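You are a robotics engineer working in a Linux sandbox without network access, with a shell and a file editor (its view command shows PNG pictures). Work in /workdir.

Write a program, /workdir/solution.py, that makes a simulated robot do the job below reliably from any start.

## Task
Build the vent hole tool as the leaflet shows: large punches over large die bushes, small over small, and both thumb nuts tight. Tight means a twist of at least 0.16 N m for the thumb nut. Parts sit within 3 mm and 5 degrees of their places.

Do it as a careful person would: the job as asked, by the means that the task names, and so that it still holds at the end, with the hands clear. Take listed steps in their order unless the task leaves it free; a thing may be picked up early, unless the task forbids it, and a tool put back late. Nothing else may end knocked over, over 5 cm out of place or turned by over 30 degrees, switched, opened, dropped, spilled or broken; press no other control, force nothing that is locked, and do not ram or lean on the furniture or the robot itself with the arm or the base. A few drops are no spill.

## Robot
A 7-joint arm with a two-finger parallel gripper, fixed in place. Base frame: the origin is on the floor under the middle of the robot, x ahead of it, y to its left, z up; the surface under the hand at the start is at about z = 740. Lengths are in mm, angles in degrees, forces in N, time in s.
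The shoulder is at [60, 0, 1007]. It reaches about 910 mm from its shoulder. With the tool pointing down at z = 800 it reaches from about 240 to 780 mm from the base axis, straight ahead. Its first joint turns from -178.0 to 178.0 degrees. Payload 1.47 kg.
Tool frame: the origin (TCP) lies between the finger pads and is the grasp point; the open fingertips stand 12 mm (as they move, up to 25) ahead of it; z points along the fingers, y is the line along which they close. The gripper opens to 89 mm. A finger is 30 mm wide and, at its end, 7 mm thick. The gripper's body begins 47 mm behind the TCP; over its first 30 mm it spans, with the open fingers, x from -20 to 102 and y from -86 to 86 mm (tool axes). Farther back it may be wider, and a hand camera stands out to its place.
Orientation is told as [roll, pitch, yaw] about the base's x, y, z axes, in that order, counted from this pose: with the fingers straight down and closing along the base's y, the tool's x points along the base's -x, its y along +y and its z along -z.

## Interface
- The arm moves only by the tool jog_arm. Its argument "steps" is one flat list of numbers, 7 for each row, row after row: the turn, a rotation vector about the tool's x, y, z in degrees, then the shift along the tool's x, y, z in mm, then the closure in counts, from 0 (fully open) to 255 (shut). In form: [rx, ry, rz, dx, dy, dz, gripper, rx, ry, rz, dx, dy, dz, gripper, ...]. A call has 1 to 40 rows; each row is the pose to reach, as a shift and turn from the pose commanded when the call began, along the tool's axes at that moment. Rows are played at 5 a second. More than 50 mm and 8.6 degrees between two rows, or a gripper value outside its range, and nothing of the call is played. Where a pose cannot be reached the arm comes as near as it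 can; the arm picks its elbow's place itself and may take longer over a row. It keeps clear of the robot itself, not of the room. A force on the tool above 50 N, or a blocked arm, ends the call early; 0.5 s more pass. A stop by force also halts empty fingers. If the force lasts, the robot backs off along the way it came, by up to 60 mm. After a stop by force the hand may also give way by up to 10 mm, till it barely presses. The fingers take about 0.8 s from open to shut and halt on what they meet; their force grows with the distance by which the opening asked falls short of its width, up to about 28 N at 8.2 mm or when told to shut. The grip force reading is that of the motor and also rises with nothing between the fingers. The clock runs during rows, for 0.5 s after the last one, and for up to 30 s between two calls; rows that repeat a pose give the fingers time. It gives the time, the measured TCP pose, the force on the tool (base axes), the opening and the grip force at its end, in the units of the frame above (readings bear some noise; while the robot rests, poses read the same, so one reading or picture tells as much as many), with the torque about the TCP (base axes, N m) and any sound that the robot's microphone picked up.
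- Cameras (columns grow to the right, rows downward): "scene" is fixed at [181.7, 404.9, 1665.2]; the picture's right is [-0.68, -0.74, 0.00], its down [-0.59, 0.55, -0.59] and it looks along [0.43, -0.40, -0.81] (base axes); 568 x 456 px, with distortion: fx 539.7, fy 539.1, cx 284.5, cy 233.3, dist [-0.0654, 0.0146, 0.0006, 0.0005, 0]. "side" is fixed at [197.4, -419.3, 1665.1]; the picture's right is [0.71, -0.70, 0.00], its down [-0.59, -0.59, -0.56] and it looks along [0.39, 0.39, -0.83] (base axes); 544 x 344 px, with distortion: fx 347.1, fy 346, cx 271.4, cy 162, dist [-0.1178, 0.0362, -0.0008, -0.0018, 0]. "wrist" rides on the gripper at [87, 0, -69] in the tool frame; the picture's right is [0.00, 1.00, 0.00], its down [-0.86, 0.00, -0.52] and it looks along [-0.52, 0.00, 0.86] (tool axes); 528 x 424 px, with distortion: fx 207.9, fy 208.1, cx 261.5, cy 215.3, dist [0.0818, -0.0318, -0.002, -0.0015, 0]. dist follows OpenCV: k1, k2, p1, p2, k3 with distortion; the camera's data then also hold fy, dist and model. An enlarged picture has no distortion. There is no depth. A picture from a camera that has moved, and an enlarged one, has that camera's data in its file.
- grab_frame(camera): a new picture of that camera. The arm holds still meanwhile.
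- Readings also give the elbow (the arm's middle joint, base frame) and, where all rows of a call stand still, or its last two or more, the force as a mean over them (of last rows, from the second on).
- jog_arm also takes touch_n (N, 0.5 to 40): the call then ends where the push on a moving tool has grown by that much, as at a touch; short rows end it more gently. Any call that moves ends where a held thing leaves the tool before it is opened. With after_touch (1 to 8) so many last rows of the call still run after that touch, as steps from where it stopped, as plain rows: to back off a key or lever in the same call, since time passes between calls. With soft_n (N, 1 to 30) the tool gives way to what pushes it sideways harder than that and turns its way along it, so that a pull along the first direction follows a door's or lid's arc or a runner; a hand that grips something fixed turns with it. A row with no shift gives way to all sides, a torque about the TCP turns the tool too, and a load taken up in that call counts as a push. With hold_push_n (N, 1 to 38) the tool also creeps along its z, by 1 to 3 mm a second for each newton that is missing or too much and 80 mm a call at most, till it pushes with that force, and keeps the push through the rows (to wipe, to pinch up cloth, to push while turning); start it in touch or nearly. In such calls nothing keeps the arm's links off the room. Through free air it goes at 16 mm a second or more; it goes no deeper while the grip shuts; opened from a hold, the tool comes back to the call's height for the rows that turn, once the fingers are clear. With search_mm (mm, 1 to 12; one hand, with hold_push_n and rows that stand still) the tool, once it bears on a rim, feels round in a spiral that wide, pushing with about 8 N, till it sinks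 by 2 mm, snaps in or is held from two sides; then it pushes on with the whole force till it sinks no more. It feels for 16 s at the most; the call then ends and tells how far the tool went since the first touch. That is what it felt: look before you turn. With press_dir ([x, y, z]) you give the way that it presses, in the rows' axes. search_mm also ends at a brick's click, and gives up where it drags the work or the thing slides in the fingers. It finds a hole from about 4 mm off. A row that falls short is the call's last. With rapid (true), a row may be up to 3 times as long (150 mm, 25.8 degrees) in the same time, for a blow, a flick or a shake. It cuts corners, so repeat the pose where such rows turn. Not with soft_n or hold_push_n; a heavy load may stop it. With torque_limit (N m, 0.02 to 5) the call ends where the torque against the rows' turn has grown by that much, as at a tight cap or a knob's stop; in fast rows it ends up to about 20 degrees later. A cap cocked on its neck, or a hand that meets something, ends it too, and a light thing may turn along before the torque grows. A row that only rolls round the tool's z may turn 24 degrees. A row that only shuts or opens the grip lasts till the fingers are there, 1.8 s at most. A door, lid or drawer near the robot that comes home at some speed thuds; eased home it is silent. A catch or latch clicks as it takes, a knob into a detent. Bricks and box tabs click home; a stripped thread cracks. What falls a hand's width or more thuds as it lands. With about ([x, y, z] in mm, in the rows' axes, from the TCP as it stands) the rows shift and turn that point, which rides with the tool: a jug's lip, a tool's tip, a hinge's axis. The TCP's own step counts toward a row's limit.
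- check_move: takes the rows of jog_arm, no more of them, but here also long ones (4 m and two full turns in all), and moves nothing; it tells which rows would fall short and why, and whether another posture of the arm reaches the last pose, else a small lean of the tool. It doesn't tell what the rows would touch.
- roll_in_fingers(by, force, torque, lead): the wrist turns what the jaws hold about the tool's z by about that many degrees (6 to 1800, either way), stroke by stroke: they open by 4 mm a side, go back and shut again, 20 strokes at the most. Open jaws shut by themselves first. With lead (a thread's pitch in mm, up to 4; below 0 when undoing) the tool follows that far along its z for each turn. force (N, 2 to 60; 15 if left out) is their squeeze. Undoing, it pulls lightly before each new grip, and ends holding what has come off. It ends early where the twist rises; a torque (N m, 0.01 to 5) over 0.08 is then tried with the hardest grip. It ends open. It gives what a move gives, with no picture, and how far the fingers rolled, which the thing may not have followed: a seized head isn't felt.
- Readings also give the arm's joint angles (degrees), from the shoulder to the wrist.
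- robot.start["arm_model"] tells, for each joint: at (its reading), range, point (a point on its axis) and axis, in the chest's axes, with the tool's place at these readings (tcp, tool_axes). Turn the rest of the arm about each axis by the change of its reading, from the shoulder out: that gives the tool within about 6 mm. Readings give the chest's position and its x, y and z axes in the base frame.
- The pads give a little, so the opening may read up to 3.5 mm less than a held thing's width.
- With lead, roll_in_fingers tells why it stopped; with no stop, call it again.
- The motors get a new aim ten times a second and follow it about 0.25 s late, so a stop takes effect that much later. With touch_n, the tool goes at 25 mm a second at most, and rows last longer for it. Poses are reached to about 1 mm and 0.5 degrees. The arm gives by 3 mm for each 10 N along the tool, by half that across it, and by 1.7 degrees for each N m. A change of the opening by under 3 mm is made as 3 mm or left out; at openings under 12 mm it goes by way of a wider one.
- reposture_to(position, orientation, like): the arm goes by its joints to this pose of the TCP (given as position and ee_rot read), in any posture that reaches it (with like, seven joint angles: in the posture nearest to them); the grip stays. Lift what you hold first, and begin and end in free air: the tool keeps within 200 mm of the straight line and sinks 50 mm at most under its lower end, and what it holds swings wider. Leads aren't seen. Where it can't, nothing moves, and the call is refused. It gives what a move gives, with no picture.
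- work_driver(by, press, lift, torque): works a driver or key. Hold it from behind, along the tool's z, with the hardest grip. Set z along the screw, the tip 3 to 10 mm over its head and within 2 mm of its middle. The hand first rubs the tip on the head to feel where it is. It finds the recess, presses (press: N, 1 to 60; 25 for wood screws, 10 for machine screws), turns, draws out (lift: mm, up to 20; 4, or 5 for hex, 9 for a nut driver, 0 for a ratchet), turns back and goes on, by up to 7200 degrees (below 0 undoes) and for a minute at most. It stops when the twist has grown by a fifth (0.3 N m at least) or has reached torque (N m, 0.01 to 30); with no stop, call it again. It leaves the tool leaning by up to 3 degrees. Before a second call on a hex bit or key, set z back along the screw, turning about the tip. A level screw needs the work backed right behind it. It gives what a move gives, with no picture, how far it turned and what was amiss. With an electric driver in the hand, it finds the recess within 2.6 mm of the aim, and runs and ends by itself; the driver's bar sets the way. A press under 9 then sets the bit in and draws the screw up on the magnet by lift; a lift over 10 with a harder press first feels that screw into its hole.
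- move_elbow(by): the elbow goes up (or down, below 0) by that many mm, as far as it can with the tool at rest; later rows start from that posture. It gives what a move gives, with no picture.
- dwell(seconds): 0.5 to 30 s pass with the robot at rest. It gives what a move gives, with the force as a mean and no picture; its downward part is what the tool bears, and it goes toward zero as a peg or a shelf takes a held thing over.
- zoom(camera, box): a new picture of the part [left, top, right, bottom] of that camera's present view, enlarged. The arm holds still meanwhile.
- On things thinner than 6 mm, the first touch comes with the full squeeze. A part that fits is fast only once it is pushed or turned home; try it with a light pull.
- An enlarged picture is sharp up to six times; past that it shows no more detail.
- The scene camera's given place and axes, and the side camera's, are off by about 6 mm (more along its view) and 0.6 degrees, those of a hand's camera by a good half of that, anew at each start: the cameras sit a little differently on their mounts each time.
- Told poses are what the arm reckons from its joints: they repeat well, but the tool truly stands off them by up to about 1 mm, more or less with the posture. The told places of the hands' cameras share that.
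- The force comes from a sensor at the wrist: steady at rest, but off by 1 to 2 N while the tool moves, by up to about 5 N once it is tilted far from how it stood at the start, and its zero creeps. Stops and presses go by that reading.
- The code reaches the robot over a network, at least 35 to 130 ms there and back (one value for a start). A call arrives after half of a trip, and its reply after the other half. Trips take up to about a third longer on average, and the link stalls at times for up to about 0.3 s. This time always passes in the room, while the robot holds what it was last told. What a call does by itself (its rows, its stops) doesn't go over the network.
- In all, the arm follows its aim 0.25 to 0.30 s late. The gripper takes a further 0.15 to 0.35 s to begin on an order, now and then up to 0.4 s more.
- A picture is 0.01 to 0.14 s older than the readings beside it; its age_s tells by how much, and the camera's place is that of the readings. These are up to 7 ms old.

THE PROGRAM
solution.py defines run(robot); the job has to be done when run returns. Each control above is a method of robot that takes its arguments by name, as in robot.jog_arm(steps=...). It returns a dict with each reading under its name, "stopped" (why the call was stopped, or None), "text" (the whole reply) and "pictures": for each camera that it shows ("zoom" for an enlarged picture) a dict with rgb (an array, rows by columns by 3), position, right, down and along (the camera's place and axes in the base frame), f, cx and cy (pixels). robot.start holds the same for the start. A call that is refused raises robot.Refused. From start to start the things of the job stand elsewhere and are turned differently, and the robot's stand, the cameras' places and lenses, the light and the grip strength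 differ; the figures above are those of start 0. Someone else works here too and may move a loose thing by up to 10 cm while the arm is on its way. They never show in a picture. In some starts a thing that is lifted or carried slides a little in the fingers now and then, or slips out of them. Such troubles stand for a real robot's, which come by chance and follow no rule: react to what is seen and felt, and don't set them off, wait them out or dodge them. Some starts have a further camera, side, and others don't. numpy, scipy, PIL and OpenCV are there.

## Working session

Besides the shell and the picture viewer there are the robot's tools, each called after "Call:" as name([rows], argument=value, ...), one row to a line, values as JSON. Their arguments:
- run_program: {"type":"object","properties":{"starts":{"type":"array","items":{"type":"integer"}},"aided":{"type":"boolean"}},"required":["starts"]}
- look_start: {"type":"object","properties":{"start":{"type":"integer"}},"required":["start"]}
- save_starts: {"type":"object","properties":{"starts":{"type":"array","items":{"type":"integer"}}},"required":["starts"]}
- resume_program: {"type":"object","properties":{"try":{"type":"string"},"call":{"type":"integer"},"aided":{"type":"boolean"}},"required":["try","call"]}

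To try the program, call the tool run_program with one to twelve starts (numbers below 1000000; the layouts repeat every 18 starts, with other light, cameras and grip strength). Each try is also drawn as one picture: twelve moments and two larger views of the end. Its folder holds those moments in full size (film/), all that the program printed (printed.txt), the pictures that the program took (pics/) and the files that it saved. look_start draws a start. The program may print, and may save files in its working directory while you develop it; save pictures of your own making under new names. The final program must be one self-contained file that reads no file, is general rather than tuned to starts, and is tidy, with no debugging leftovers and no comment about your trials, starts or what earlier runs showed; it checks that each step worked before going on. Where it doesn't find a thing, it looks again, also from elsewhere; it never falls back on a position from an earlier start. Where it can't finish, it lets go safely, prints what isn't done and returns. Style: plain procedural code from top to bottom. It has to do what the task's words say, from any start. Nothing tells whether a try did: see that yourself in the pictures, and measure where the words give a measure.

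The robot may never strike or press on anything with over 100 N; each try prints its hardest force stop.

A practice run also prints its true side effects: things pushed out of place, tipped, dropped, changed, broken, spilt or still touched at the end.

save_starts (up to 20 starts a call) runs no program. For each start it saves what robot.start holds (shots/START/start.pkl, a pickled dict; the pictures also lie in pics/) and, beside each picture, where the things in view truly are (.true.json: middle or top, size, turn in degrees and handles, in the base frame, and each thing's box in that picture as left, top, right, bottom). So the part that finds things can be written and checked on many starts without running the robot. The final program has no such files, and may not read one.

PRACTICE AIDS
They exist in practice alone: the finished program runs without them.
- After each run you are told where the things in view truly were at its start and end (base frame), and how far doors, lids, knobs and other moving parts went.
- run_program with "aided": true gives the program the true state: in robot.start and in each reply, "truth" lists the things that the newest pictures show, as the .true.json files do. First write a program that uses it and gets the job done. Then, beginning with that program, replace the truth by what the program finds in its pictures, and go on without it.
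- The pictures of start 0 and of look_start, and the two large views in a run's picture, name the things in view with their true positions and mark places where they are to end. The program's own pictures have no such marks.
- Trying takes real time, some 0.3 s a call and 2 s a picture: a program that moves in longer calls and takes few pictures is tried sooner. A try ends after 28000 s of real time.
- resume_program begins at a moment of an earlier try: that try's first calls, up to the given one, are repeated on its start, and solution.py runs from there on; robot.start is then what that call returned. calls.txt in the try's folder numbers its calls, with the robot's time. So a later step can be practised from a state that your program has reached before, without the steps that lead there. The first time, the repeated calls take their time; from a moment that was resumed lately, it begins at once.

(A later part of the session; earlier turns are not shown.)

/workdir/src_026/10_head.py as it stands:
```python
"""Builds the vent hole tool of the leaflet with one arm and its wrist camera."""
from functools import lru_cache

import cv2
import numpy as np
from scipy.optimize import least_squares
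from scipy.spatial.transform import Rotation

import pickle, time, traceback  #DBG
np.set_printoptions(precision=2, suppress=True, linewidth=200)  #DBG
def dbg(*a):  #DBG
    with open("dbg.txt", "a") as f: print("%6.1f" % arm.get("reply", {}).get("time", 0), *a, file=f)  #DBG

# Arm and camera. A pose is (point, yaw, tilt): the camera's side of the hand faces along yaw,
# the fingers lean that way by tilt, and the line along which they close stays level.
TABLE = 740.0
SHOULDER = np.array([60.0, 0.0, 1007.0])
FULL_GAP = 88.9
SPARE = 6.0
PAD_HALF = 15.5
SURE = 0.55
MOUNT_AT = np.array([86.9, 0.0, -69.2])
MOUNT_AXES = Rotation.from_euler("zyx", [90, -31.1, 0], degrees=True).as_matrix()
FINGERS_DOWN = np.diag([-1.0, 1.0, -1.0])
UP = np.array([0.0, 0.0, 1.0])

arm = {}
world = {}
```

```bash
cd /workdir; cp -r src src_027; cat src/10_head.py src/12_parts.py src/15_shapes.py src/20_motion.py
```

```text
"""Builds the vent hole tool of the leaflet with one arm and its wrist camera."""
from functools import lru_cache
from itertools import product

import cv2
import numpy as np
from scipy.optimize import least_squares
from scipy.spatial.transform import Rotation

import pickle, time, traceback  #DBG
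np.set_printoptions(precision=2, suppress=True, linewidth=200)  #DBG
def dbg(*a):  #DBG
    with open("dbg.txt", "a") as f: print("%6.1f" % arm.get("reply", {}).get("time", 0), *a, file=f)  #DBG

# Arm and camera. A pose is (point, yaw, tilt): the camera's side of the hand faces along yaw,
# the fingers lean that way by tilt, and the line along which they close stays level.
TABLE = 740.0
SHOULDER = np.array([60.0, 0.0, 1007.0])
FULL_GAP = 88.9
SPARE = 6.0
PAD_HALF = 15.5
SURE = 0.55
MOUNT_AT = np.array([86.9, 0.0, -69.2])
MOUNT_AXES = Rotation.from_euler("zyx", [90, -31.1, 0], degrees=True).as_matrix()
FINGERS_DOWN = np.diag([-1.0, 1.0, -1.0])
UP = np.array([0.0, 0.0, 1.0])

arm = {}
world = {}

# Round parts: outer radius, bore radius, height, chamfer and colour. Punches and nuts are a head on a shank;
# the rubber ring stays round only if the fingers stop at a set opening.
ROUND = {
    "large die bush": dict(r=11.0, bore=6.05, h=22.0, chamfer=1.0, colour="grey"),
    "small die bush": dict(r=8.0, bore=4.05, h=22.0, chamfer=1.0, colour="grey"),
    "brass spacer": dict(r=11.0, bore=6.4, h=14.0, chamfer=0.5, colour="yellow"),
    "large spring sleeve": dict(r=11.0, bore=6.25, h=22.0, chamfer=1.0, colour="yellow"),
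    "small spring sleeve": dict(r=8.0, bore=4.25, h=22.0, chamfer=1.0, colour="red"),
    "large punch": dict(r=9.0, bore=0.0, h=41.0, chamfer=0.5, colour="grey", shank=6.0, head=10.0, point=2.0),
    "small punch": dict(r=7.0, bore=0.0, h=41.0, chamfer=0.5, colour="grey", shank=4.0, head=10.0, point=2.0),
    "buffer ring": dict(r=12.0, bore=6.35, h=8.0, chamfer=0.0, colour="grey", grip=22.0),
    "thumb nut": dict(r=14.5, bore=4.25, h=15.0, chamfer=0.0, colour="yellow", shank=8.0, head=10.5, point=0.0),
}

# Oblong things: length, width, height and holes (place along the length, radius, depth below the top).
POST = 84.0
SEATS = ((-50.0, "small"), (-16.0, "large"), (16.0, "small"), (50.0, "large"))
POST_HOLES = [(-POST, 6.7, 0.0), (POST, 6.7, 0.0)]
POCKETS = [(x, 11.1 if size == "large" else 8.1, 0.0) for x, size in SEATS]
BORES = [(x, 6.1 if size == "large" else 4.1, 3.0) for x, size in SEATS]
OBLONG = {
    "base": dict(l=210.0, w=70.0, h=22.0, holes=POCKETS),
    "rack": dict(l=190.0, w=50.0, h=24.0, holes=[(-69.0, 4.6, 0.0), (-23.0, 6.7, 0.0), (23.0, 4.6, 0.0), (69.0, 6.7, 0.0)]),
    "punch guide": dict(l=210.0, w=42.0, h=12.0, holes=POST_HOLES + POCKETS + BORES, colour="grey"),
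    "striker bar": dict(l=210.0, w=34.0, h=10.0, holes=POST_HOLES, colour="blue"),
}
BARS = ("punch guide", "striker bar")
SHAPES = {**ROUND, **OBLONG}
POST_SHOULDER, POST_TIP = 96.0, 109.0
PITCH, THREAD_TRAVEL, TIGHT = 1.25, 7.0, 0.25
LEAFLET_WIDTH, LEAFLET_SLANT, LEAFLET_LEAN = 420.0, 297.0, np.radians(30.0)

# For each part, above the table: where its foot ends up and where it first meets the work.
# Then how far above its foot the fingertips take it.
HEIGHTS = {
    "die bush": (10.0, 22.0, 14.0),
    "brass spacer": (22.0, POST_TIP, 6.0),
    "punch guide": (36.0, POST_TIP, 2.5),
    "spring sleeve": (45.0, 48.0, 8.0),
    "punch": (36.0, 67.0, 32.5),
    "striker bar": (77.0, POST_TIP, 2.0),
    "buffer ring": (87.0, POST_TIP, 2.0),
    "thumb nut": (95.5, POST_TIP, 3.0),
}


def heights_of(kind):
    return HEIGHTS[kind.replace("large ", "").replace("small ", "")]


def tip_ahead(gap):
    """How far the fingertips stand ahead of the TCP at this opening."""
    return float(np.interp(gap, [0, 21, 32, 42, 55, 68, 89], [24.2, 25.0, 24.8, 24.0, 22.2, 19.2, 12.3]))


def hand_boxes(gap):
    """The hand as boxes in the tool frame: fingers, links, palm; then the upper body, camera and bracket."""
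    tip, half = tip_ahead(gap), gap / 2.0
    boxes = []
    for x, inner, outer, top, bottom in ((15.5, half, half + 7.0, tip - 40, tip),
                                         (9.0, half, half + 13.0, tip - 45, tip - 7),
                                         (14.0, min(half, 0.5 * half + 7.0), half + 19.0, tip - 62, tip - 38),
                                         (8.0, 20.0, half + 36.0, -75.0, tip - 52),
                                         (8.0, 20.0, 56.0 + 0.35 * gap, -90.0, tip - 64)):
        boxes += [([-x, inner, top], [x, outer, bottom]), ([-x, -outer, top], [x, -inner, bottom])]
    boxes += [([-23, -51, -85], [23, 51, -47]), ([-57, -52, -250], [40, 52, -80]),
              ([76, -18, -100], [110, 18, -64]), ([35, -12, -128], [90, 12, -84])]
    return [(np.array(low, float), np.array(high, float)) for low, high in boxes]


# ---------------------------------------------------------------- moving the arm

def wrap(angle):
    return (angle + 180.0) % 360.0 - 180.0


def heading(yaw):
    return np.array([np.cos(np.radians(yaw)), np.sin(np.radians(yaw)), 0.0])


def bearing(p):
    return np.degrees(np.arctan2(p[1] - SHOULDER[1], p[0] - SHOULDER[0]))


def radius(p):
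    return np.hypot(p[0] - SHOULDER[0], p[1] - SHOULDER[1])


def polar(r, angle, z):
    return np.array([SHOULDER[0], SHOULDER[1], z]) + r * heading(angle)


def at_height(p, z):
    return np.array([p[0], p[1], z], float)


def turned_by(degrees):
    return cv2.Rodrigues(np.radians(degrees))[0]


def tool_axes(yaw, tilt=0.0):
    out, c, s = heading(yaw), np.cos(np.radians(tilt)), np.sin(np.radians(tilt))
    return np.column_stack([c * out + s * UP, [out[1], -out[0], 0.0], s * out - c * UP])


def told_pose():
    reply = arm["reply"]
    axes = Rotation.from_euler("xyz", reply["ee_rot"], degrees=True).as_matrix() @ FINGERS_DOWN
    return np.array(reply["position"], float), axes


def yaw_and_tilt(axes):
    yaw = np.degrees(np.arctan2(axes[0, 1], -axes[1, 1]))
    return yaw, np.degrees(np.arctan2(axes[2, 0], -axes[2, 2]))


def wrist_of(p, axes):
    """The middle of the wrist for this tool pose: behind the hand, and set off toward the shoulder."""
    behind = p - 247.0 * axes[:, 2]
    aside = axes[:, :2] @ (axes[:, :2].T @ (SHOULDER - behind))
    return behind + 76.0 * aside / np.linalg.norm(aside)


def stretch(p, axes):
    """Distance from the shoulder to the wrist; the arm is straight at 648."""
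    return np.linalg.norm(wrist_of(p, axes) - SHOULDER)


def forearm_room(p, axes):
    """The room around the forearm and the wrist's long hinge, which a leaning hand brings low."""
    wrist = wrist_of(p, axes)
    hinge = wrist + np.outer([-60.0, 0.0, 60.0], np.cross(axes[:, 2], wrist - p) / 76.0)
    if hinge[:, 2].min() > TABLE + 190.0:
        return np.inf
    return distance_from(all_things(), np.linspace(hinge, hinge + 0.25 * (SHOULDER - wrist), 5)).min() - 55.0


def reachable(p, yaw, tilt=0.0):
    axes = tool_axes(yaw, tilt)
    behind = p - 247.0 * axes[:, 2]
    return (215.0 < stretch(p, axes) < 643.0 and radius(behind) > 230.0 and abs(wrap(yaw - bearing(behind))) < 165.0
            and forearm_room(p, axes) > 5.0)


def counts(gap):
    return float(np.clip(255.0 * (1.0 - gap / FULL_GAP), 0, 255))


def take_reply(reply):
    """After a call that ends where it will, the aim is known only as well as the arm tells its pose."""
    arm["reply"] = reply
    arm["aim"], arm["exact"] = told_pose(), False
    return reply


def play(robot, poses, **options):
    """Runs through (point, axes) poses. Returns why the robot stopped, or None."""
    for first in range(0, len(poses), 40):
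        chunk = poses[first:first + 40]
        (p0, axes0), exact = arm["aim"], arm["exact"]
        rows = []
        for p, axes in chunk:
            turn = Rotation.from_matrix(axes0.T @ axes).as_rotvec(degrees=True)
            rows += [*turn, *(axes0.T @ (p - p0)), arm["grip"]]
        try:
            reply = take_reply(robot.jog_arm(steps=[round(float(v), 3) for v in rows], **options))
        except robot.Refused:
            dbg("   refused", traceback.format_exc()[-200:])  #DBG
            return "refused"
        stop = reply["stopped"] or ("out of reach" if "out of reach" in reply["text"] else None)
        if stop and "as much as was asked" not in stop: dbg("   stop:", stop, told_pose()[0] - chunk[-1][0], reply["ft_force"], reply["joint angles"])  #DBG
        if "sound" in reply or "heard" in reply["text"]: dbg("   sound:", reply.get("sound"), reply["text"][-150:].replace("\n", " | "))  #DBG
        if stop and "left the tool" in stop:
            arm["lost"] = True
        if stop or "hold_push_n" in options:
            return stop
        arm["aim"], arm["exact"] = chunk[-1], exact
    return None


def aimed_pose():
    return (arm["aim"][0], *yaw_and_tilt(arm["aim"][1]))


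def path(start, goal, step=45.0):
    """Rows along a straight line, eased at both ends; the hand never turns through the wrist's end stop."""
    (p0, yaw0, tilt0), (p, yaw, tilt) = start, goal
    turn = wrap(bearing(p) - bearing(p0)) + wrap(yaw - bearing(p)) - wrap(yaw0 - bearing(p0))
    n = int(np.ceil(max(np.linalg.norm(p - p0) / step, np.hypot(turn, tilt - tilt0) / 7.8, 1)))
    parts = np.ones(n) if n == 1 else np.r_[0.5, np.ones(n - 1), 0.4, 0.1]
    return [(p0 + s * (p - p0), tool_axes(yaw0 + s * turn, tilt0 + s * (tilt - tilt0)))
            for s in np.cumsum(parts) / parts.sum()]


def move(robot, p, yaw, tilt=0.0, step=45.0, **options):
    return play(robot, path(aimed_pose(), (p, yaw, tilt), step), **options)


def reposture(robot, p, yaw, tilt, like):
    """Goes to a pose in free air by the joints, in the posture nearest to like."""
    axes = tool_axes(yaw, tilt)
    angles = Rotation.from_matrix(axes @ FINGERS_DOWN).as_euler("xyz", degrees=True)
    try:
        reply = take_reply(robot.reposture_to(position=[float(v) for v in p], orientation=[float(v) for v in angles],
                                              like=[float(v) for v in like]))
    except robot.Refused:
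        dbg("   refused", traceback.format_exc()[-200:])  #DBG
        return "refused"
    if not reply["stopped"]:
        arm["aim"], arm["exact"] = (np.array(p, float), axes), True
    return reply["stopped"]


def stand_upright(robot, angle):
    """Brings the hand high above the table, with the elbow up and the joints far from their ends."""
    return reposture(robot, polar(500.0, angle, 1065.0), angle, 21.0, [angle, 15.0, 0.0, 105.0, 0.0, 60.0, 0.0])


def hold_still(robot, rows=2, **options):
    return play(robot, [arm["aim"]] * rows, **options)


def set_gap(robot, gap):
    arm["grip"] = counts(gap)
    return hold_still(robot, 1)


def rise_by(robot, height, step=20.0):
    p, yaw, tilt = aimed_pose()
    return move(robot, p + height * UP, yaw, tilt, step)


def lower_to(robot, z, step, **options):
    """Straight down in even steps."""
    p, axes = arm["aim"]
    count = max(int(np.ceil((p[2] - z) / step)), 1)
    stop = play(robot, [(at_height(p, h), axes) for h in np.linspace(p[2], z, count + 1)[1:]], **options)
    if stop and "on the row's line" in stop:
        arm["aim"] = (at_height(p, arm["aim"][0][2]), axes)
    return stop


# ---------------------------------------------------------------- taking pictures

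def take_view(robot, target, zoom):
    """An enlarged wrist picture about a point, with the tool's pose at that moment."""
    p, axes = told_pose()
    lens = arm["lens"]
    height, width = lens["rgb"].shape[:2]
    ray = MOUNT_AXES.T @ (axes.T @ (target - p) - MOUNT_AT)
    xy = ray[:2] / ray[2]
    r2 = min(xy @ xy, 2.0)
    centre = np.array([lens["cx"], lens["cy"]]) + lens["f"] * xy * (1 + lens["dist"][0] * r2 + lens["dist"][1] * r2 * r2)
    half = np.array([width, height]) / (2.0 * zoom)
    centre = np.clip(centre, half, np.array([width, height]) - half)
    box = [int(round(v)) for v in (*(centre - half), *(centre + half))]
    picture = robot.zoom(camera="wrist", box=box)["pictures"]["zoom"]
    view = {"rgb": picture["rgb"], "f": picture["f"], "centre": np.array([picture["cx"], picture["cy"]]),
            "tool": (p, axes), "gap": arm["reply"]["finger_gap"]}
    with open("log.pkl", "ab") as f: pickle.dump(dict(view, rgb=cv2.imencode(".png", view["rgb"])[1], time=arm["reply"]["time"], joints=arm["reply"]["joint angles"], tag=arm.get("tag"), target=np.array(target), held=arm.get("held")), f)  #DBG
    return view


def pose_to_view(target, yaw, tilt, distance):
    """The TCP's place from which the wrist camera looks straight at a point."""
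    axes = tool_axes(yaw, tilt)
    return target - axes @ (MOUNT_AT + distance * MOUNT_AXES[:, 2])
```

```bash
cd /workdir; cat src/30_vision.py; 
```

```text
# ---------------------------------------------------------------- edges in pictures

def camera_of(view, mount=None):
    """Place and axes of the camera; mount is the measured shift and turn of it on its bracket."""
    mount = arm["mount"] if mount is None else mount
    p, axes = view["tool"]
    nominal = axes @ MOUNT_AXES
    return p + axes @ MOUNT_AT + nominal @ mount[:3], nominal @ turned_by(mount[3:])


def project(view, points, mount=None):
    eye, axes = camera_of(view, mount)
    q = (points - eye) @ axes
    return q[..., :2] / np.maximum(q[..., 2:], 1.0) * view["f"] + view["centre"]


def sample(image, uv):
    flat = np.clip(uv.reshape(-1, 2), -1e4, 1e4).astype(np.float32)
    padded = np.resize(flat, (-(-len(flat) // 256), 256, 2))
    values = cv2.remap(image, padded, None, cv2.INTER_LINEAR, borderMode=cv2.BORDER_CONSTANT)
    return values.reshape(-1, *image.shape[2:])[:len(flat)].reshape(uv.shape[:-1] + image.shape[2:])


def open_area(view):
    """1 where the picture isn't covered by the hand itself."""
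    if "open" not in view:
        mask = np.zeros(view["rgb"].shape[:2], np.uint8)
        p, axes = view["tool"]
        for low, high in hand_boxes(view["gap"])[:-3]:
            corners = np.array(np.meshgrid(*zip(low - 1.5, high + 1.5))).reshape(3, -1).T
            corners[:, 2] = np.maximum(corners[:, 2], -75.0)
            hull = cv2.convexHull(np.clip(project(view, p + corners @ axes.T), -2e4, 2e4).astype(np.int32))
            cv2.fillConvexPoly(mask, hull, 1)
        mask[:3], mask[-3:], mask[:, :3], mask[:, -3:] = 1, 1, 1, 1
        view["open"] = 1.0 - mask.astype(np.float32)
    return view["open"]


def smooth(view):
    if "smooth" not in view:
        view["smooth"] = cv2.GaussianBlur(view["rgb"].astype(np.float32), (0, 0), 0.8)
    return view["smooth"]


def hue_of(pixels):
    logs = np.log(pixels + 6.0)
    return logs - logs.mean(-1, keepdims=True)


def edge_field(image):
    """Edge strength, 0 to 1 and the same in light and shade, times (cos, sin) of twice the edge's angle."""
    gx, gy = cv2.Sobel(image, -1, 1, 0) / 8, cv2.Sobel(image, -1, 0, 1) / 8
    field = np.dstack([(gx * gx - gy * gy).sum(2), 2 * (gx * gy).sum(2)])
    field /= ((cv2.GaussianBlur(image.mean(2), (0, 0), 2.0) + 20.0) ** 2)[..., None]
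    return field / (np.linalg.norm(field, axis=2, keepdims=True) + 0.06 ** 2)


def edge_match(view, uv, normal):
    """How well the picture's edges lie along model edges with these normals, and which of them are in sight."""
    if "edges" not in view:
        view["edges"] = edge_field(smooth(view))
    a, b = normal[..., 0], normal[..., 1]
    field, seen = sample(view["edges"], uv), sample(open_area(view), uv)
    return seen * (field[..., 0] * (a * a - b * b) + field[..., 1] * 2 * a * b), seen


def project_edges(view, points, tangents):
    uv = project(view, points)
    step = project(view, points + 0.2 * tangents) - uv
    return uv, step[..., ::-1] * [-1, 1] / (np.linalg.norm(step, axis=-1, keepdims=True) + 1e-9)


def best_overlay(view, uv, normal, reach, sizes):
    """The model's edges, shifted and scaled as a whole to where they match the picture best."""
    steps = np.arange(-reach, reach + 1.0, 1.5)
    shifts = np.stack(np.meshgrid(steps, steps), -1).reshape(-1, 1, 2)
    scaled = [uv.mean(0) + size * (uv - uv.mean(0)) for size in sizes]
    scores = np.array([edge_match(view, shape[::2] + shifts, normal[::2])[0].sum(1) for shape in scaled])
    size, shift = np.unravel_index(scores.argmax(), scores.shape)
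    edge = scaled[size] + shifts[shift]
    return edge, sample(open_area(view), edge)


def nearest_edges(view, uv, normal, reach):
    """For each model point: the picture's edge next to it and a weight."""
    offsets = np.arange(-np.ceil(reach) - 1, np.ceil(reach) + 1.1, 0.5)
    profile = sample(smooth(view), uv[:, None] + offsets[None, :, None] * normal[:, None])
    slope = np.linalg.norm(profile[:, 2:] - profile[:, :-2], axis=2) / (profile.mean((1, 2))[:, None] + 15.0)
    left, middle, right, offsets = slope[:, :-2], slope[:, 1:-1], slope[:, 2:], offsets[2:-2]
    merit = np.minimum(middle, 0.2) * ((middle >= left) & (middle >= right)) * np.exp(-(offsets / reach) ** 2)
    pick = (np.arange(len(uv)), merit.argmax(1))
    left, middle, right = left[pick], middle[pick], right[pick]
    found = offsets[pick[1]] + np.clip(0.25 * (left - right) / np.minimum(left - 2 * middle + right, -1e-6), -0.5, 0.5)
    seen = np.minimum(sample(open_area(view), uv - reach * normal), sample(open_area(view), uv + reach * normal)) > 0.99
    return uv + found[:, None] * normal, np.clip((middle - 0.025) / 0.1, 0, 1) * seen * (merit[pick] > 0)


def fit_edges(views, outline, place, start, reaches, calibrate=False):
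    """Adjusts the values that place a model until its outline lies on the pictures' edges.

    outline(eye) gives the model's edges as seen from a point in its own frame, place(values) gives
    its origin and axes, reaches tell how far (mm) edges are sought in each round. Beyond 5 mm the
    outline is sought as a whole.
    """
    values, n = np.array(start, float), len(start)
    for reach in reaches:
        origin, axes = place(values)
        pairs = []
        for view in views:
            eye = camera_of(view)[0]
            points, tangents = outline((eye - origin) @ axes)
            scale = view["f"] / np.linalg.norm(eye - origin)
            uv, normal = project_edges(view, origin + points @ axes.T, tangents @ axes.T)
            if reach > 5.0:
                edge, weight = best_overlay(view, uv, normal, reach * scale, np.linspace(0.96, 1.04, 9) if calibrate else [1.0])
            else:
                edge, weight = nearest_edges(view, uv, normal, max(reach * scale, 1.5))
            keep = weight > 0
            pairs.append((view, points[keep], edge[keep], normal[keep] * (weight[keep] / scale ** 0.5)[:, None]))
        if sum(len(pair[1]) for pair in pairs) < 12:
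            break

        def misfit(x):
            origin, axes = place(x[:n])
            mount = x[n:] if calibrate else None
            terms = [((project(view, origin + points @ axes.T, mount) - edge) * normal).sum(1)
                     for view, points, edge, normal in pairs]
            return np.concatenate(terms + [0.02 * (x - first)])

        first = np.r_[values, arm["mount"]] if calibrate else values
        step = least_squares(lambda change: misfit(first + change), np.zeros(len(first)), loss="cauchy",
                             f_scale=max(0.4 * reach, 0.2), max_nfev=8).x
        values = (first + step)[:n]
        if calibrate:
            arm["mount"] = (first + step)[n:]
    return values


def support(views, outline, origin, axes):
    """The share of a placed model's outline that the pictures bear out; -1 if none shows it."""
    total, count = 0.0, 0.0
    for view in views:
        points, tangents = outline((camera_of(view)[0] - origin) @ axes)
        match, seen = edge_match(view, *project_edges(view, origin + points @ axes.T, tangents @ axes.T))
        if seen.mean() > 0.2:
            total, count = total + match.sum(), count + seen.sum()
    return total / count if count else -1.0


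def views_of(views, p):
    return [view for view in views if sample(open_area(view), project(view, p[None]))[0] > 0.5]


# ---------------------------------------------------------------- searching a level plane

def flattened(views, z, corner, shape, cell):
    """Each picture laid on the plane at height z, rows along x and columns along y: (window, pixels, valid)."""
    for view in views:
        eye, axes = camera_of(view)
        lens = np.array([[view["f"], 0, view["centre"][0]], [0, view["f"], view["centre"][1]], [0, 0, 1]])
        warp = lens @ axes.T @ np.column_stack([[0, cell, 0], [cell, 0, 0], at_height(corner, z) - eye])
        flags = cv2.INTER_LINEAR | cv2.WARP_INVERSE_MAP
        seen = cv2.erode(cv2.warpPerspective(open_area(view), warp, shape[::-1], flags=flags), np.ones((5, 5)))
        seen *= warp[2, 0] * np.arange(shape[1]) + warp[2, 1] * np.arange(shape[0])[:, None] + warp[2, 2] > 20
        x, y, w, h = cv2.boundingRect((seen > 0).astype(np.uint8))
        if w and h:
            blur = 0.4 * cell * view["f"] / abs(eye[2] - z)
            source = cv2.GaussianBlur(smooth(view), (0, 0), blur) if blur > 0.7 else smooth(view)
            flat = cv2.warpPerspective(source, warp @ [[1, 0, x], [0, 1, y], [0, 0, 1]], (w, h), flags=flags)
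            yield np.s_[y:y + h, x:x + w], flat, seen[y:y + h, x:x + w]


def plane_mean(views, z, region, measure):
    """The mean over the pictures of what measure makes of them on the plane at height z."""
    total, weight = None, np.zeros(region[1], np.float32)
    for window, flat, seen in flattened(views, z, *region):
        values = measure(flat) * seen[..., None]
        if total is None:
            total = np.zeros(region[1] + values.shape[2:], np.float32)
        total[window] += values
        weight[window] += seen
    return np.zeros(region[1] + (2,), np.float32) if total is None else total / np.maximum(weight, 1.0)[..., None]


def off_table(image):
    """0 where a picture has the table's hue, in light or shade, and 1 where it has another."""
    off = np.linalg.norm(hue_of(cv2.GaussianBlur(image, (0, 0), 1.0)) - world["hue"], axis=2, keepdims=True)
    return np.clip((off - 0.012) / 0.025, 0.0, 1.0)


def plane_match(field, points, tangents, cell):
    """The match of a flat outline with a plane's edge field, for every place of the outline's origin."""
    half = int(np.abs(points[:, :2]).max() / cell) + 3
    kernel = np.zeros((2 * half + 1, 2 * half + 1, 2), np.float32)
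    a, b = tangents[:, 1], tangents[:, 0]
    low = np.floor(points[:, :2] / cell).astype(int)
    part = points[:, :2] / cell - low
    for i, j in ((0, 0), (0, 1), (1, 0), (1, 1)):
        share = np.abs(1 - i - part[:, 0]) * np.abs(1 - j - part[:, 1]) / len(points)
        np.add.at(kernel, (low[:, 0] + half + i, low[:, 1] + half + j), np.c_[b * b - a * a, -2 * a * b] * share[:, None])
    return sum(cv2.filter2D(field[..., k], -1, kernel[..., k], borderType=cv2.BORDER_CONSTANT) for k in (0, 1))


def peaks(score, count, apart):
    score, found = score.copy(), []
    for _ in range(count):
        i, j = np.unravel_index(score.argmax(), score.shape)
        found.append((i, j, score[i, j]))
        score[max(i - apart, 0):i + apart + 1, max(j - apart, 0):j + apart + 1] = -1
    return found
```

```bash
cd /workdir; cat src/35_models.py
```

```text
# ---------------------------------------------------------------- outlines of the things

def ring(x, r, z, count=None):
    angle = np.linspace(0, 2 * np.pi, count or int(16 + 3 * r), endpoint=False)
    c, s = np.cos(angle), np.sin(angle)
    return np.c_[x + r * c, r * s, np.full(len(c), z)], np.c_[-s, c, 0 * c]


def segment(a, b, spacing=2.0):
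    a, b = np.array(a, float), np.array(b, float)
    length = np.linalg.norm(b - a)
    count = max(int(length / spacing), 2)
    return a + np.outer((np.arange(count) + 0.5) / count, b - a), np.tile((b - a) / length, (count, 1))


def flanks(x, r, low, high, eye, spacing=2.0):
    """The two contour lines of an upright cylinder."""
    toward = np.arctan2(eye[1], eye[0] - x)
    spread = np.arccos(min(r / max(np.hypot(eye[0] - x, eye[1]), 1e-6), 1.0))
    feet = [(x + r * np.cos(a), r * np.sin(a)) for a in (toward - spread, toward + spread)]
    return [segment((*foot, low), (*foot, high), spacing) for foot in feet]


def joined(pieces):
    return np.vstack([p for p, _ in pieces]), np.vstack([t for _, t in pieces])


def cylinder_outline(r, low, high, chamfers, eye, bore, inner_edges):
    """What shows of a chamfered cylinder: its contour and, with inner_edges, the near rim of the end in view."""
    sight = eye - [0, 0, (low + high) / 2]
    side_on = np.hypot(*sight[:2]) / np.linalg.norm(sight)
    pieces = []
    if side_on * (high - low) > 2.5 and np.hypot(*sight[:2]) > 2 * r:
        pieces += flanks(0.0, r, low + chamfers[0], high - chamfers[1], eye, 1.5 / side_on)
    for z, outward, chamfer in ((low, -1.0, chamfers[0]), (high, 1.0, chamfers[1])):
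        points, tangents = ring(0.0, r, z - outward * chamfer)
        near = ((eye - points)[:, :2] * points[:, :2]).sum(1) / r > 0.12 * np.linalg.norm(sight)
        if outward * (eye[2] - z) <= 0:
            pieces.append((points[near], tangents[near]))
            continue
        shown = ~near | (inner_edges and chamfer != 0.5 and side_on < 0.95)
        pieces.append((points[shown], tangents[shown]))
        if inner_edges and chamfer and side_on < 0.95:
            pieces.append((ring(0.0, r - chamfer, z, len(points))[0][near], tangents[near]))
        if bore and side_on < 0.95:
            pieces.append(ring(0.0, bore, z, 48))
    points, tangents = joined(pieces)
    across_sight = np.abs(tangents @ sight) < 0.88 * np.linalg.norm(sight)
    return points[across_sight | (tangents[:, 2] != 0)], tangents[across_sight | (tangents[:, 2] != 0)]


def round_outline(kind, eye):
    shape = ROUND[kind]
    r, h, chamfer = shape["r"], shape["h"], shape["chamfer"]
    if "shank" not in shape:
        return cylinder_outline(r, 0.0, h, (chamfer, chamfer), eye, shape["bore"], True)
    neck = h - shape["head"]
    points, tangents = cylinder_outline(shape["shank"], 0.0, neck, (shape["point"], 0.0), eye, shape["bore"], shape["bore"] > 0)
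    shown = points[:, 2] < neck
    if eye[2] > neck:
        crossing = points + (eye - points) * ((neck - points[:, 2]) / (eye[2] - points[:, 2]))[:, None]
        shown &= np.hypot(crossing[:, 0], crossing[:, 1]) > r + 0.5
    return joined([(points[shown], tangents[shown]),
                   cylinder_outline(r, neck, h, (0.3, chamfer), eye, shape["bore"] * (eye[2] > neck), shape["bore"] > 0)])


@lru_cache(maxsize=None)
def oblong_face(kind, top=True):
    """The edges of an oblong thing's top or underside; the guide's counterbores are in its top only."""
    shape = OBLONG[kind]
    x, y, z = shape["l"] / 2, shape["w"] / 2, shape["h"] * top
    corners = [(-x, -y, z), (x, -y, z), (x, y, z), (-x, y, z)]
    sides = [segment(corners[k - 1], corners[k], 4.0 if k % 2 else 1.5) for k in range(4)]
    return joined(sides + [ring(at, r, z - depth * top) for at, r, depth in shape["holes"] if top or (at, r, depth) not in POCKETS])


def base_outline(eye):
    pieces = [oblong_face("base")]
    for x in (-POST, POST):
        pieces += flanks(x, 5.95, 40.0, POST_SHOULDER - 2, eye, 3.0) + [ring(x, 3.0, POST_TIP)]
        pieces += flanks(x, 3.95, POST_SHOULDER + 3, POST_TIP - 2, eye)
    return joined(pieces)


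@lru_cache(maxsize=None)
def leaflet_outline():
    """The sheet's lower edge and sides, and the upright lines that frame its lowest drawings."""
    def on_sheet(x, s):
        return x, -s * np.sin(LEAFLET_LEAN), 2.0 + s * np.cos(LEAFLET_LEAN)
    half = LEAFLET_WIDTH / 2
    return joined([segment(on_sheet(-half, 0), on_sheet(half, 0), 8.0)]
                  + [segment(on_sheet(x, 3), on_sheet(x, 90), 3.0) for x in (-half, half)])


def outline_of(kind):
    if kind in ROUND:
        return lambda eye: round_outline(kind, eye)
    if kind == "base":
        return base_outline
    return lambda eye: leaflet_outline() if kind == "leaflet" else oblong_face(kind, bool(eye[2] > 0))


def yawed(yaw):
    return np.column_stack([heading(yaw), heading(yaw + 90), UP])


def neck_of(kind):
    """The height at which a part's widest piece begins."""
    return SHAPES[kind]["h"] - SHAPES[kind].get("head", SHAPES[kind]["h"])


def lying_pitch(kind):
    """How far from upright a part is when it lies on its side; a punch rests on its head and its point."""
    if kind.endswith("punch"):
        return np.degrees(np.arctan2(neck_of(kind), ROUND[kind]["r"] - ROUND[kind]["shank"]))
    return 90.0


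def middle_height(kind, pitch):
    """How far the middle of a part is above its lowest point."""
    shape = SHAPES[kind]
    r, h = shape["r"] if kind in ROUND else shape["l"] / 2, shape["h"]
    rims = ((0.0, shape.get("shank", r)), (neck_of(kind), r), (h, r))
    return max(size * abs(np.sin(np.radians(pitch))) + (h / 2 - at) * np.cos(np.radians(pitch)) for at, size in rims)


def new_thing(kind, x, y, yaw=0.0, pitch=0.0, z=TABLE, roll=0.0):
    """A thing whose middle is over (x, y) and whose lowest point is at z. Its top leans toward yaw by pitch."""
    return {"kind": kind, "x": float(x), "y": float(y), "z": z, "yaw": float(yaw), "pitch": float(pitch), "roll": roll,
            "support": 0.0, "kinds": {}}


def part_about(kind, middle, axes):
    """The part with this middle and these axes. Close to a natural rest, it is taken to be in it."""
    if axes[2, 2] < 0 and not neck_of(kind) and kind != "punch guide":
        axes = axes * [1.0, -1.0, -1.0]
    across = axes[:, 1] if kind in BARS else np.cross(UP, axes[:, 2])
    yaw, roll = np.degrees([np.arctan2(-across[0], across[1]), np.arcsin(across[2]) * np.sign(axes[2, 2])])
    pitch = np.degrees(np.arctan2(axes[:, 2] @ heading(yaw), axes[2, 2]))
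    rests = [rest for rest in (0.0, lying_pitch(kind), 180.0)
             if np.hypot(wrap(pitch - rest), 0.3 * roll) < (1.5 if kind in BARS else 7.0)]
    pitch, roll = (rests[0], 0.0) if rests else (pitch, roll)
    z = middle[2] - middle_height(kind, pitch)
    return new_thing(kind, *middle[:2], yaw, pitch, TABLE if rests and abs(z - TABLE) < 2.5 else z, roll)


def pose_of(thing):
    """Origin (middle of the foot) and axes of a thing."""
    if thing["pitch"] == 0.0:
        return spot(thing), yawed(thing["yaw"])
    axes = yawed(thing["yaw"]) @ turned_by([0.0, thing["pitch"], 0.0]) @ turned_by([thing["roll"], 0.0, 0.0])
    return middle_of(thing) - SHAPES[thing["kind"]]["h"] / 2 * axes[:, 2], axes


def spot(thing):
    return np.array([thing["x"], thing["y"], thing["z"]])


def middle_of(thing):
    return spot(thing) + middle_height(thing["kind"], thing["pitch"]) * UP


def height_of(thing):
    return middle_height(thing["kind"], thing["pitch"]) + middle_height(thing["kind"], 180.0 - thing["pitch"])


def width_of(kind):
    return 2 * ROUND[kind]["r"] if kind in ROUND else OBLONG[kind]["w"]


def top_of(thing):
    return spot(thing) + height_of(thing) * UP


def is_lying(thing):
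    return 0.0 < thing["pitch"] < 180.0


def stands_on_end(thing):
    return thing["kind"] in BARS and thing["pitch"] == 90.0


def is_stray(thing):
    """Whether a loose part rests on or against something else, not plainly on the table."""
    return thing["z"] != TABLE


def sizes_of(thing):
    """The kinds that a thing may be, the widest first: pictures don't tell the size of a lying steel part for sure."""
    kind = thing["kind"]
    if is_lying(thing) and not is_stray(thing) and kind.endswith(("bush", "punch")):
        return [kind.replace("small", "large"), kind.replace("large", "small")]
    return [kind]


def outline_in_place(thing):
    """The outline of a thing, less what the work hides of it."""
    whole, (origin, axes) = outline_of(thing["kind"]), pose_of(thing)
    others = [other for other in world["fixed"] + world["built"] if distance_from([other], spot(thing)) < 100.0
              and (other["kind"] != thing["kind"] or np.linalg.norm(spot(other) - spot(thing)) > 3.0)]

    def outline(eye):
        points, tangents = whole(eye)
        sight = (eye - points) / np.linalg.norm(eye - points, axis=1, keepdims=True)
        rays = points[:, None] + np.arange(2.0, 110.0, 3.0)[:, None] * sight[:, None]
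        shown = distance_from(others, origin + rays @ axes.T).min(1) > -0.3
        return (points[shown], tangents[shown]) if shown.mean() > 0.45 else (points, tangents)

    return outline if thing["z"] > TABLE + 5.0 else whole


def refine(views, thing, reaches, calibrate=False):
    """Fits a thing's place to the pictures and notes how well they bear it out."""
    names = ["x", "y"] + ["yaw"] * (thing["kind"] not in ROUND) + ["z"] * calibrate
    values = fit_edges(views, outline_in_place(thing), lambda v: pose_of({**thing, **dict(zip(names, v))}),
                       [thing[name] for name in names], reaches, calibrate)
    thing.update(zip(names, values))
    thing["support"] = support(views, outline_in_place(thing), *pose_of(thing))
    return thing


def refine_freely(views, thing, reaches):
    """The part with its height and its lean fitted as well, which takes pictures from several sides."""
    kind, middle, axes = thing["kind"], middle_of(thing), pose_of(thing)[1]
    gains = np.array([2.0, 0.6, 0.6] if kind in BARS else [3.0, 3.0, 0.0])

    def place(values):
        turned = axes @ turned_by(gains * values[3:])
        return middle + values[:3] - SHAPES[kind]["h"] / 2 * turned[:, 2], turned

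    values = fit_edges(views, outline_in_place(thing), place, np.zeros(6), reaches)
    fitted = part_about(kind, middle + values[:3], place(values)[1])
    return dict(fitted, support=support(views, outline_in_place(fitted), *place(values)))


def ways_round(bar):
    """A bar in its place, either end first and, for the guide, either side up."""
    signs = ([1, 1, 1], [-1, -1, 1]) + ([1, -1, -1], [-1, 1, -1]) * (bar["kind"] == "punch guide")
    return [part_about(bar["kind"], middle_of(bar), pose_of(bar)[1] * sign) for sign in signs]


def poses_around(views, thing):
    """Poses that a fit may take one for the other: a round part leaning otherwise, a bar shifted by a hole or turned."""
    kind, middle, axes = thing["kind"], middle_of(thing), pose_of(thing)[1]
    if kind in ROUND:
        return [part_about(kind, middle + shift * axes[:, 2], axes @ turned_by(22.0 * heading(angle)))
                for shift in (-3.0, 0.0, 3.0) for angle in (0.0, 90.0, 180.0, 270.0)]
    shifts = np.outer(np.arange(-70.0, 71.0, 2.0), axes[:, 0])
    return [part_about(kind, middle + max(shifts, key=lambda shift: support(views, outline_of(kind), origin + shift, turned)), turned)
            for origin, turned in map(pose_of, ways_round(thing))]


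def settle(views, thing):
    """The best of the free fits that begin at a thing's pose and at poses around it."""
    best = refine_freely(views, refine_freely(views, thing, (6.0, 2.0)), (1.5, 0.8, 0.5))
    for _ in range(2):
        fits = [refine_freely(views, refine_freely(views, guess, (3.0, 2.0)), (1.5, 0.8, 0.5)) for guess in poses_around(views, best)]
        best = max([best] + fits, key=lambda fit: fit["support"])
    return best


def solids_of(thing):
    """A thing as boxes and cylinders: (origin, axes, half sizes, is a cylinder about its z)."""
    origin, axes = pose_of(thing)
    kind = thing["kind"]

    def solid(centre, half, is_round=False, turn=np.eye(3)):
        return origin + axes @ np.array(centre, float), axes @ turn, np.array(half, float), is_round

    if kind in ROUND:
        shape = ROUND[kind]
        return [solid((0, 0, shape["h"] / 2), (shape["r"], shape["r"], shape["h"] / 2), True)]
    if kind == "leaflet":
        back, high = LEAFLET_SLANT * np.sin(LEAFLET_LEAN), LEAFLET_SLANT * np.cos(LEAFLET_LEAN)
        half = (LEAFLET_WIDTH / 2 + 3, 5, LEAFLET_SLANT / 2 + 3)
        return [solid((0, -back / 2, high / 2), half, turn=Rotation.from_rotvec([LEAFLET_LEAN, 0, 0]).as_matrix()),
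                solid((0, -back, high / 4), (LEAFLET_WIDTH / 2 + 3, back / 2, high / 4))]
    shape = OBLONG[kind]
    solids = [solid((0, 0, shape["h"] / 2), (shape["l"] / 2, shape["w"] / 2, shape["h"] / 2))]
    if kind == "base":
        solids.append(solid((0, 0, 4.5), (123, 12, 4.5)))
        solids += [solid((x, 0, POST_TIP / 2), (6, 6, POST_TIP / 2), True) for x in (-POST, POST)]
    return solids


def distance_to(solid, points):
    """Signed distance of points from a solid."""
    origin, axes, half, is_round = solid
    q = np.abs((points - origin) @ axes)
    if is_round:
        excess = np.stack([np.hypot(q[..., 0], q[..., 1]) - half[0], q[..., 2] - half[2]], -1)
    else:
        excess = q - half
    return np.linalg.norm(np.maximum(excess, 0), axis=-1) + np.minimum(excess.max(-1), 0)


def distance_from(things, points):
    least = np.full(points.shape[:-1], 1e3)
    for thing in things:
        for solid in solids_of(thing):
            least = np.minimum(least, distance_to(solid, points))
    return least
```

```bash
cd /workdir; cat src/40_find.py
```

```text
# ---------------------------------------------------------------- finding the things

def region_about(p, half, cell):
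    return np.array([p[0] - half, p[1] - half]), (int(2 * half / cell),) * 2, cell


def whole_table(cell):
    return np.array([200.0, -700.0]), (int(780 / cell), int(1560 / cell)), cell


def cells_of(region, z):
    corner, shape, cell = region
    return np.dstack(np.meshgrid(*(corner[k] + cell * np.arange(shape[k]) for k in (0, 1)), z, indexing="ij"))


def colour_seen(views, points):
    """Redness, yellowness and brightness of a patch, relative to the table's colour; glare is discounted."""
    tints = []
    for view in views:
        uv = project(view, points)
        seen = sample(open_area(view), uv) > 0.99
        if seen.mean() > 0.5:
            if "table" not in view:
                pixels = smooth(view)[::6, ::6][open_area(view)[::6, ::6] > 0]
                plain = pixels[np.ptp(pixels, axis=1) < 0.35 * pixels.max(1)]
                view["table"] = np.median(plain if len(plain) > 50 else pixels, axis=0) + 4.0
            r, g, b = (np.median(sample(smooth(view), uv[seen]), axis=0) + 4.0) / view["table"]
            tints.append((np.log(r / g), np.log(g / b), g))
    return (*max(tints, key=lambda tint: np.hypot(*tint[:2]))[:2], min(tint[2] for tint in tints)) if tints else None


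def table_hue(views, base):
    points = spot(base) + ring(0.0, 170.0, 0.0)[0]
    pixels = [sample(smooth(view), uv)[sample(open_area(view), uv) > 0.99] for view in views for uv in [project(view, points)]]
    return np.median(hue_of(np.vstack(pixels)), axis=0)


def colour_of(views, thing):
    """A thing's colour. None if it isn't in sight, or if it is too pale for a rubber ring that stands on edge."""
    (origin, axes), side_up = pose_of(thing), 30.0 < thing["pitch"] < 150.0
    if thing["kind"] not in ROUND:
        z = OBLONG[thing["kind"]]["h"] * (axes[2, 2] > 0)
        points = segment((-70, 13, z), (70, 13, z), 5.0)[0]
    elif side_up:
        shape = ROUND[thing["kind"]]
        points = np.vstack([segment((-0.8 * shape["r"], side * shape["r"], neck_of(thing["kind"]) + 1),
                                    (-0.8 * shape["r"], side * shape["r"], shape["h"] - 1), 1.0)[0] for side in (-0.5, 0.0, 0.5)])
    else:
        shape = ROUND[thing["kind"]]
        points = ring(0.0, (shape["r"] + shape["bore"]) / 2, shape["h"])[0]
    tint = colour_seen(views, origin + points @ axes.T)
    thing["tint"] = tint  #DBG
    if tint is None or thing["kind"] == "buffer ring" and side_up and tint[2] > 0.55:
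        return None
    redness, yellowness, _ = tint
    if yellowness < -0.2 and redness < -0.15:
        return "blue"
    if redness > 0.3 and redness > 1.3 * yellowness:
        return "red"
    return "yellow" if yellowness > 0.25 else "grey"


def find_oblong(views, kind, region, others=()):
    """The best place of the base, the rack or a bar in a region, or None."""
    corner, shape, cell = region
    field = plane_mean(views, TABLE + OBLONG[kind]["h"], region, edge_field)
    points, tangents = oblong_face(kind)
    guesses = []
    for yaw in np.arange(0.0, 180.0, 3.0):
        score = plane_match(field, points @ yawed(yaw).T, tangents @ yawed(yaw).T, cell)
        guesses += [(value, *(corner + cell * np.array([i, j])), yaw) for i, j, value in peaks(score, 3, int(40 / cell))]
    found = []
    for _, x, y, yaw in sorted(guesses, reverse=True):
        p = np.array([x, y, TABLE + 5])
        if len(found) < 6 and distance_from(others, p) > 10 and all(np.hypot(x - t["x"], y - t["y"]) > 12 for t in found):
            shown = views_of(views, p + 70 * heading(yaw)) + views_of(views, p - 70 * heading(yaw))
            shown = [view for view in views if any(view is other for other in shown)]
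            found += [refine(shown, new_thing(kind, x, y, yaw + turn), (5.0, 2.5, 1.2)) for turn in (0, 180)]
    if kind == "striker bar":
        found = [thing for thing in found if colour_of(views, thing) == "blue"]
    best = max(found, key=lambda thing: thing["support"], default=None)
    dbg("oblong", kind, [(round(t["x"]), round(t["y"]), round(t["yaw"]), round(float(t["support"]), 2)) for t in found])  #DBG
    return best if best and best["support"] > (0.25 if kind == "base" else 0.4) else None


def find_leaflet(views, others):
    corner, _, cell = region = whole_table(3.0)
    field = plane_mean(views, TABLE + 2.0, region, edge_field)
    points, tangents = segment((-LEAFLET_WIDTH / 2, 0, 0), (LEAFLET_WIDTH / 2, 0, 0), 3.0)
    guesses = []
    for yaw in np.arange(30.0, 170.0, 1.0):
        score = plane_match(field, points @ yawed(yaw).T, tangents @ yawed(yaw).T, cell)
        score[:int((600 - corner[0]) / cell)] = 0
        guesses += [(value, *(corner + cell * np.array([i, j])), yaw) for i, j, value in peaks(score, 3, 3)]
    points, tangents = leaflet_outline()
    tried = []
    for _, x, y, yaw in sorted(guesses, reverse=True)[:40]:
        origins = np.array([x, y, TABLE]) + np.outer(np.arange(-120.0, 121.0, 1.5), heading(yaw))
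        placed, along = origins[:, None] + points @ yawed(yaw).T, tangents @ yawed(yaw).T
        match, seen = np.sum([edge_match(view, *project_edges(view, placed, along)) for view in views], axis=0)
        score = (match / np.maximum(seen, 1.0)).mean(1)
        tried.append((score.max(), *origins[score.argmax(), :2], yaw))
    found = [refine(views, new_thing("leaflet", x, y, yaw), (3.0, 1.5)) for _, x, y, yaw in sorted(tried, reverse=True)[:4]]
    dbg("leaflet", [(round(t["x"]), round(t["y"]), round(t["yaw"]), round(float(t["support"]), 2)) for t in found], np.array(sorted(tried, reverse=True)[:4])[:, 0])  #DBG
    found = [thing for thing in found if thing["support"] > 0.3 and distance_from(others, spot(thing)) > 20]
    return max(found, key=lambda thing: thing["support"], default=None)


def hidden_by(things, eye, p):
    return distance_from(things, p + np.outer(np.arange(4.0, 300.0, 3.0), (eye - p) / np.linalg.norm(eye - p))).min() < 0


def top_circles(kind):
    part = ROUND[kind]
    return joined([ring(0.0, part["r"] - 0.3, 0.0, 60)] + ([ring(0.0, part["bore"], 0.0, 40)] if part["bore"] else []))


def find_standing(views, others):
    """The round parts that stand on the table clear of the other things, the surest first."""
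    corner, _, cell = region = whole_table(1.0)
    fields = {h: plane_mean(views, TABLE + h, region, edge_field) for h in {part["h"] for part in ROUND.values()}}
    fitted = []
    for kind, part in ROUND.items():
        for i, j, value in peaks(plane_match(fields[part["h"]], *top_circles(kind), cell), 40, 8):
            thing = new_thing(kind, *(corner + cell * np.array([i, j])))
            if (value > 0.22 and 200 < radius(spot(thing)) < 920
                    and distance_from(others, spot(thing) + 2 * UP) > 0.7 * part.get("shank", part["r"])):
                shown = [v for v in views_of(views, top_of(thing)) if not hidden_by(others, camera_of(v)[0], top_of(thing))]
                if shown and colour_of(shown, thing) == part["colour"]:
                    fitted.append(refine(shown, thing, (1.2, 0.6)))
    found = []
    for thing in sorted(fitted, key=lambda thing: -thing["support"]):
        shown = views_of(views, top_of(thing))
        taken = [other for other in found if np.hypot(thing["x"] - other["x"], thing["y"] - other["y"]) < 15
                 or np.mean([apart_in(view, thing, other) < 7 for view in shown] or [1]) > 0.4]
        if thing["support"] > 0.36 and not taken:
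            found.append(thing)
        for other in taken or [thing]:
            other["kinds"].setdefault(thing["kind"], thing["support"])
    return found


def outline_from_above(thing, lines=()):
    """A part's edges, and any further lines on it, as they show from high above its middle."""
    origin, axes = pose_of(thing)
    points, tangents = joined([outline_of(thing["kind"])((1e4 * UP - origin) @ axes), *lines])
    tangents = (tangents @ axes.T)[:, :2]
    return origin + points @ axes.T, tangents / np.linalg.norm(tangents, axis=1, keepdims=True)


def has_room(thing, others):
    """Whether a part could be there: it rests on something, its bulk isn't inside another part, its top stands clear."""
    kind, (origin, axes) = thing["kind"], pose_of(thing)
    if kind in BARS:
        core = middle_of(thing) + np.outer(np.arange(-70.0, 71.0, 5.0), axes[:, 0])
        return thing["z"] > TABLE - 3.0 and np.mean(distance_from(others, core) < 2.0) < 0.25
    rims = origin + np.vstack([ring(0.0, ROUND[kind]["r"], z)[0] for z in (neck_of(kind), ROUND[kind]["h"])]) @ axes.T
    bearers = [other for other in others if other["kind"] != "leaflet"]
    rests = abs(thing["z"] - TABLE) < 3.0 or thing["z"] > TABLE and distance_from(bearers, np.vstack([rims, origin])).min() < 8.0
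    return (rests and distance_from([other for other in others if other["kind"] in ROUND], rims.mean(0)) > 2.5
            and distance_from(others, rims[rims[:, 2] > rims[:, 2].max() - 3.0]).mean() > 2.5)


def attitudes_of(kind):
    """The ways, a little apart, in which a fallen part may lean."""
    if kind in BARS:
        return [new_thing(kind, 0.0, 0.0, yaw, pitch) for pitch in (0.0, -25.0, 25.0) for yaw in np.arange(0.0, 360.0, 3.0)]
    return [new_thing(kind, 0.0, 0.0, yaw, pitch) for pitch in np.arange(0.0, 181.0 if neck_of(kind) else 91.0, 18.0)
            for yaw in np.linspace(0.0, 360.0, 1 + int(ROUND[kind]["h"] * np.sin(np.radians(pitch))), endpoint=False)]


def find_anyhow(views, kind, centre, others):
    """The likeliest places near a point of a part that may rest at any height and lean any way.

    The first picture looks straight down and gives the guesses; the others bear them out.
    """
    _, shape, cell = region = region_about(centre, 135.0, 2.0 if kind in BARS else 1.0)
    attitudes, guesses = attitudes_of(kind), []
    patterns = [outline_from_above(attitude) for attitude in attitudes]
    for z in TABLE + (np.arange(10.0, 125.0, 14.0) if kind in BARS else np.array([10.0, 32.0, 55.0, 80.0, 105.0])):
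        cells, field = cells_of(region, z), plane_mean(views[:1], z, region, edge_field)
        best, which = np.zeros(shape), np.zeros(shape, int)
        for k, pattern in enumerate(patterns):
            score = plane_match(field, *pattern, cell)
            which[score > best], best = k, np.maximum(best, score)
        possible = (z < TABLE + 20.0) | (kind in BARS) | (distance_from(others, cells - 12.0 * UP) < 20.0)
        for i, j, _ in peaks(best * possible, 4 if kind in BARS else 12, 6):
            sight = Rotation.align_vectors([camera_of(views[0])[0] - cells[i, j]], [UP])[0].as_matrix()
            axes = pose_of(attitudes[which[i, j]])[1]
            guesses.append(part_about(kind, cells[i, j], sight @ axes if kind in ROUND else axes))
    fitted = [refine_freely(views, refine_freely(views, guess, (9.0, 2.0)), (2.0, 1.2, 0.7))
              for guess in guesses if colour_of(views[:1], guess) == SHAPES[kind]["colour"]]
    if kind in BARS:
        fitted = [settle(views, bar) for bar in sorted(fitted, key=lambda bar: -bar["support"] * has_room(bar, others))[:4]]
    found = []
    for thing in sorted(fitted, key=lambda thing: -thing["support"]):
        if thing["support"] > 0.35 and has_room(thing, others + found):
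            found.append(thing)
    dbg("anyhow", len(guesses), [brief(t) for t in found[:4]])  #DBG
    world["dbg"] = sorted(fitted, key=lambda thing: -thing["support"])  #DBG
    return found


def lying_pattern(kind, yaw, cell):
    """A lying part from above: its edges, with lines along its shaded side, and a filter for the area it covers."""
    shape, neck = ROUND[kind], neck_of(kind)
    r, low, high = (shape["shank"], 0.0, neck) if kind.endswith("punch") else (shape["r"], neck, shape["h"])
    lines = [segment((-r, side * r, low + 2), (-r, side * r, high - 2), 1.5) for side in (-0.5, -0.2, 0.2, 0.5)]
    steps = cell * np.arange(-int(27 / cell), int(27 / cell) + 1)
    along, across, _ = (np.dstack(np.meshgrid(steps, steps, 0.0, indexing="ij")) @ yawed(yaw)).transpose(2, 0, 1)
    half_width = np.where(along + shape["h"] / 2 < neck, shape.get("shank", 0.0), shape["r"])
    outside = np.maximum(np.abs(across) - half_width, np.abs(along) - shape["h"] / 2)
    area, rim = np.clip(-outside, 0.0, 3.0), np.clip(2.5 - np.abs(outside - 2.5), 0.0, 1.0)
    return (*outline_from_above(new_thing(kind, 0.0, 0.0, yaw, lying_pitch(kind)), lines),
            np.float32(area / area.sum() - rim / rim.sum()))


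def find_lying(views, kind, region, others, count):
    """The likeliest places in a region of a part that lies on its side on the table."""
    _, shape, cell = region
    cells, z = cells_of(region, TABLE + 3.0), TABLE + ROUND[kind]["r"]
    field, cover = plane_mean(views, z, region, edge_field), plane_mean(views, z, region, off_table)[..., 0]
    best, best_yaw = np.zeros(shape), np.zeros(shape)
    for yaw in np.arange(0.0, 360.0 if neck_of(kind) else 180.0, 4.0 if cell < 1.0 else 12.0):
        points, tangents, area = lying_pattern(kind, yaw, cell)
        score = 0.5 * plane_match(field, points, tangents, cell) + 0.5 * cv2.filter2D(cover, -1, area)
        best_yaw[score > best], best = yaw, np.maximum(best, score)
    found = [dict(new_thing(kind, *cells[i, j, :2], best_yaw[i, j], lying_pitch(kind)), support=value)
             for i, j, value in peaks(best * (distance_from(others, cells) > 3.0), count, int(15 / cell))]
    return [thing for thing in found if thing["support"] > 0.25 and 250.0 < radius(spot(thing)) < 920.0
            and colour_of(views, thing) == ROUND[kind]["colour"]]


def apart_in(view, thing, other):
    """How far (mm) the top of one part lies from the axis of another, as a picture shows them."""
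    line = project(view, spot(other) + np.outer(np.linspace(0, height_of(other), 6), UP))
    scale = view["f"] / np.linalg.norm(camera_of(view)[0] - top_of(thing))
    return np.linalg.norm(line - project(view, top_of(thing)), axis=1).min() / scale
```

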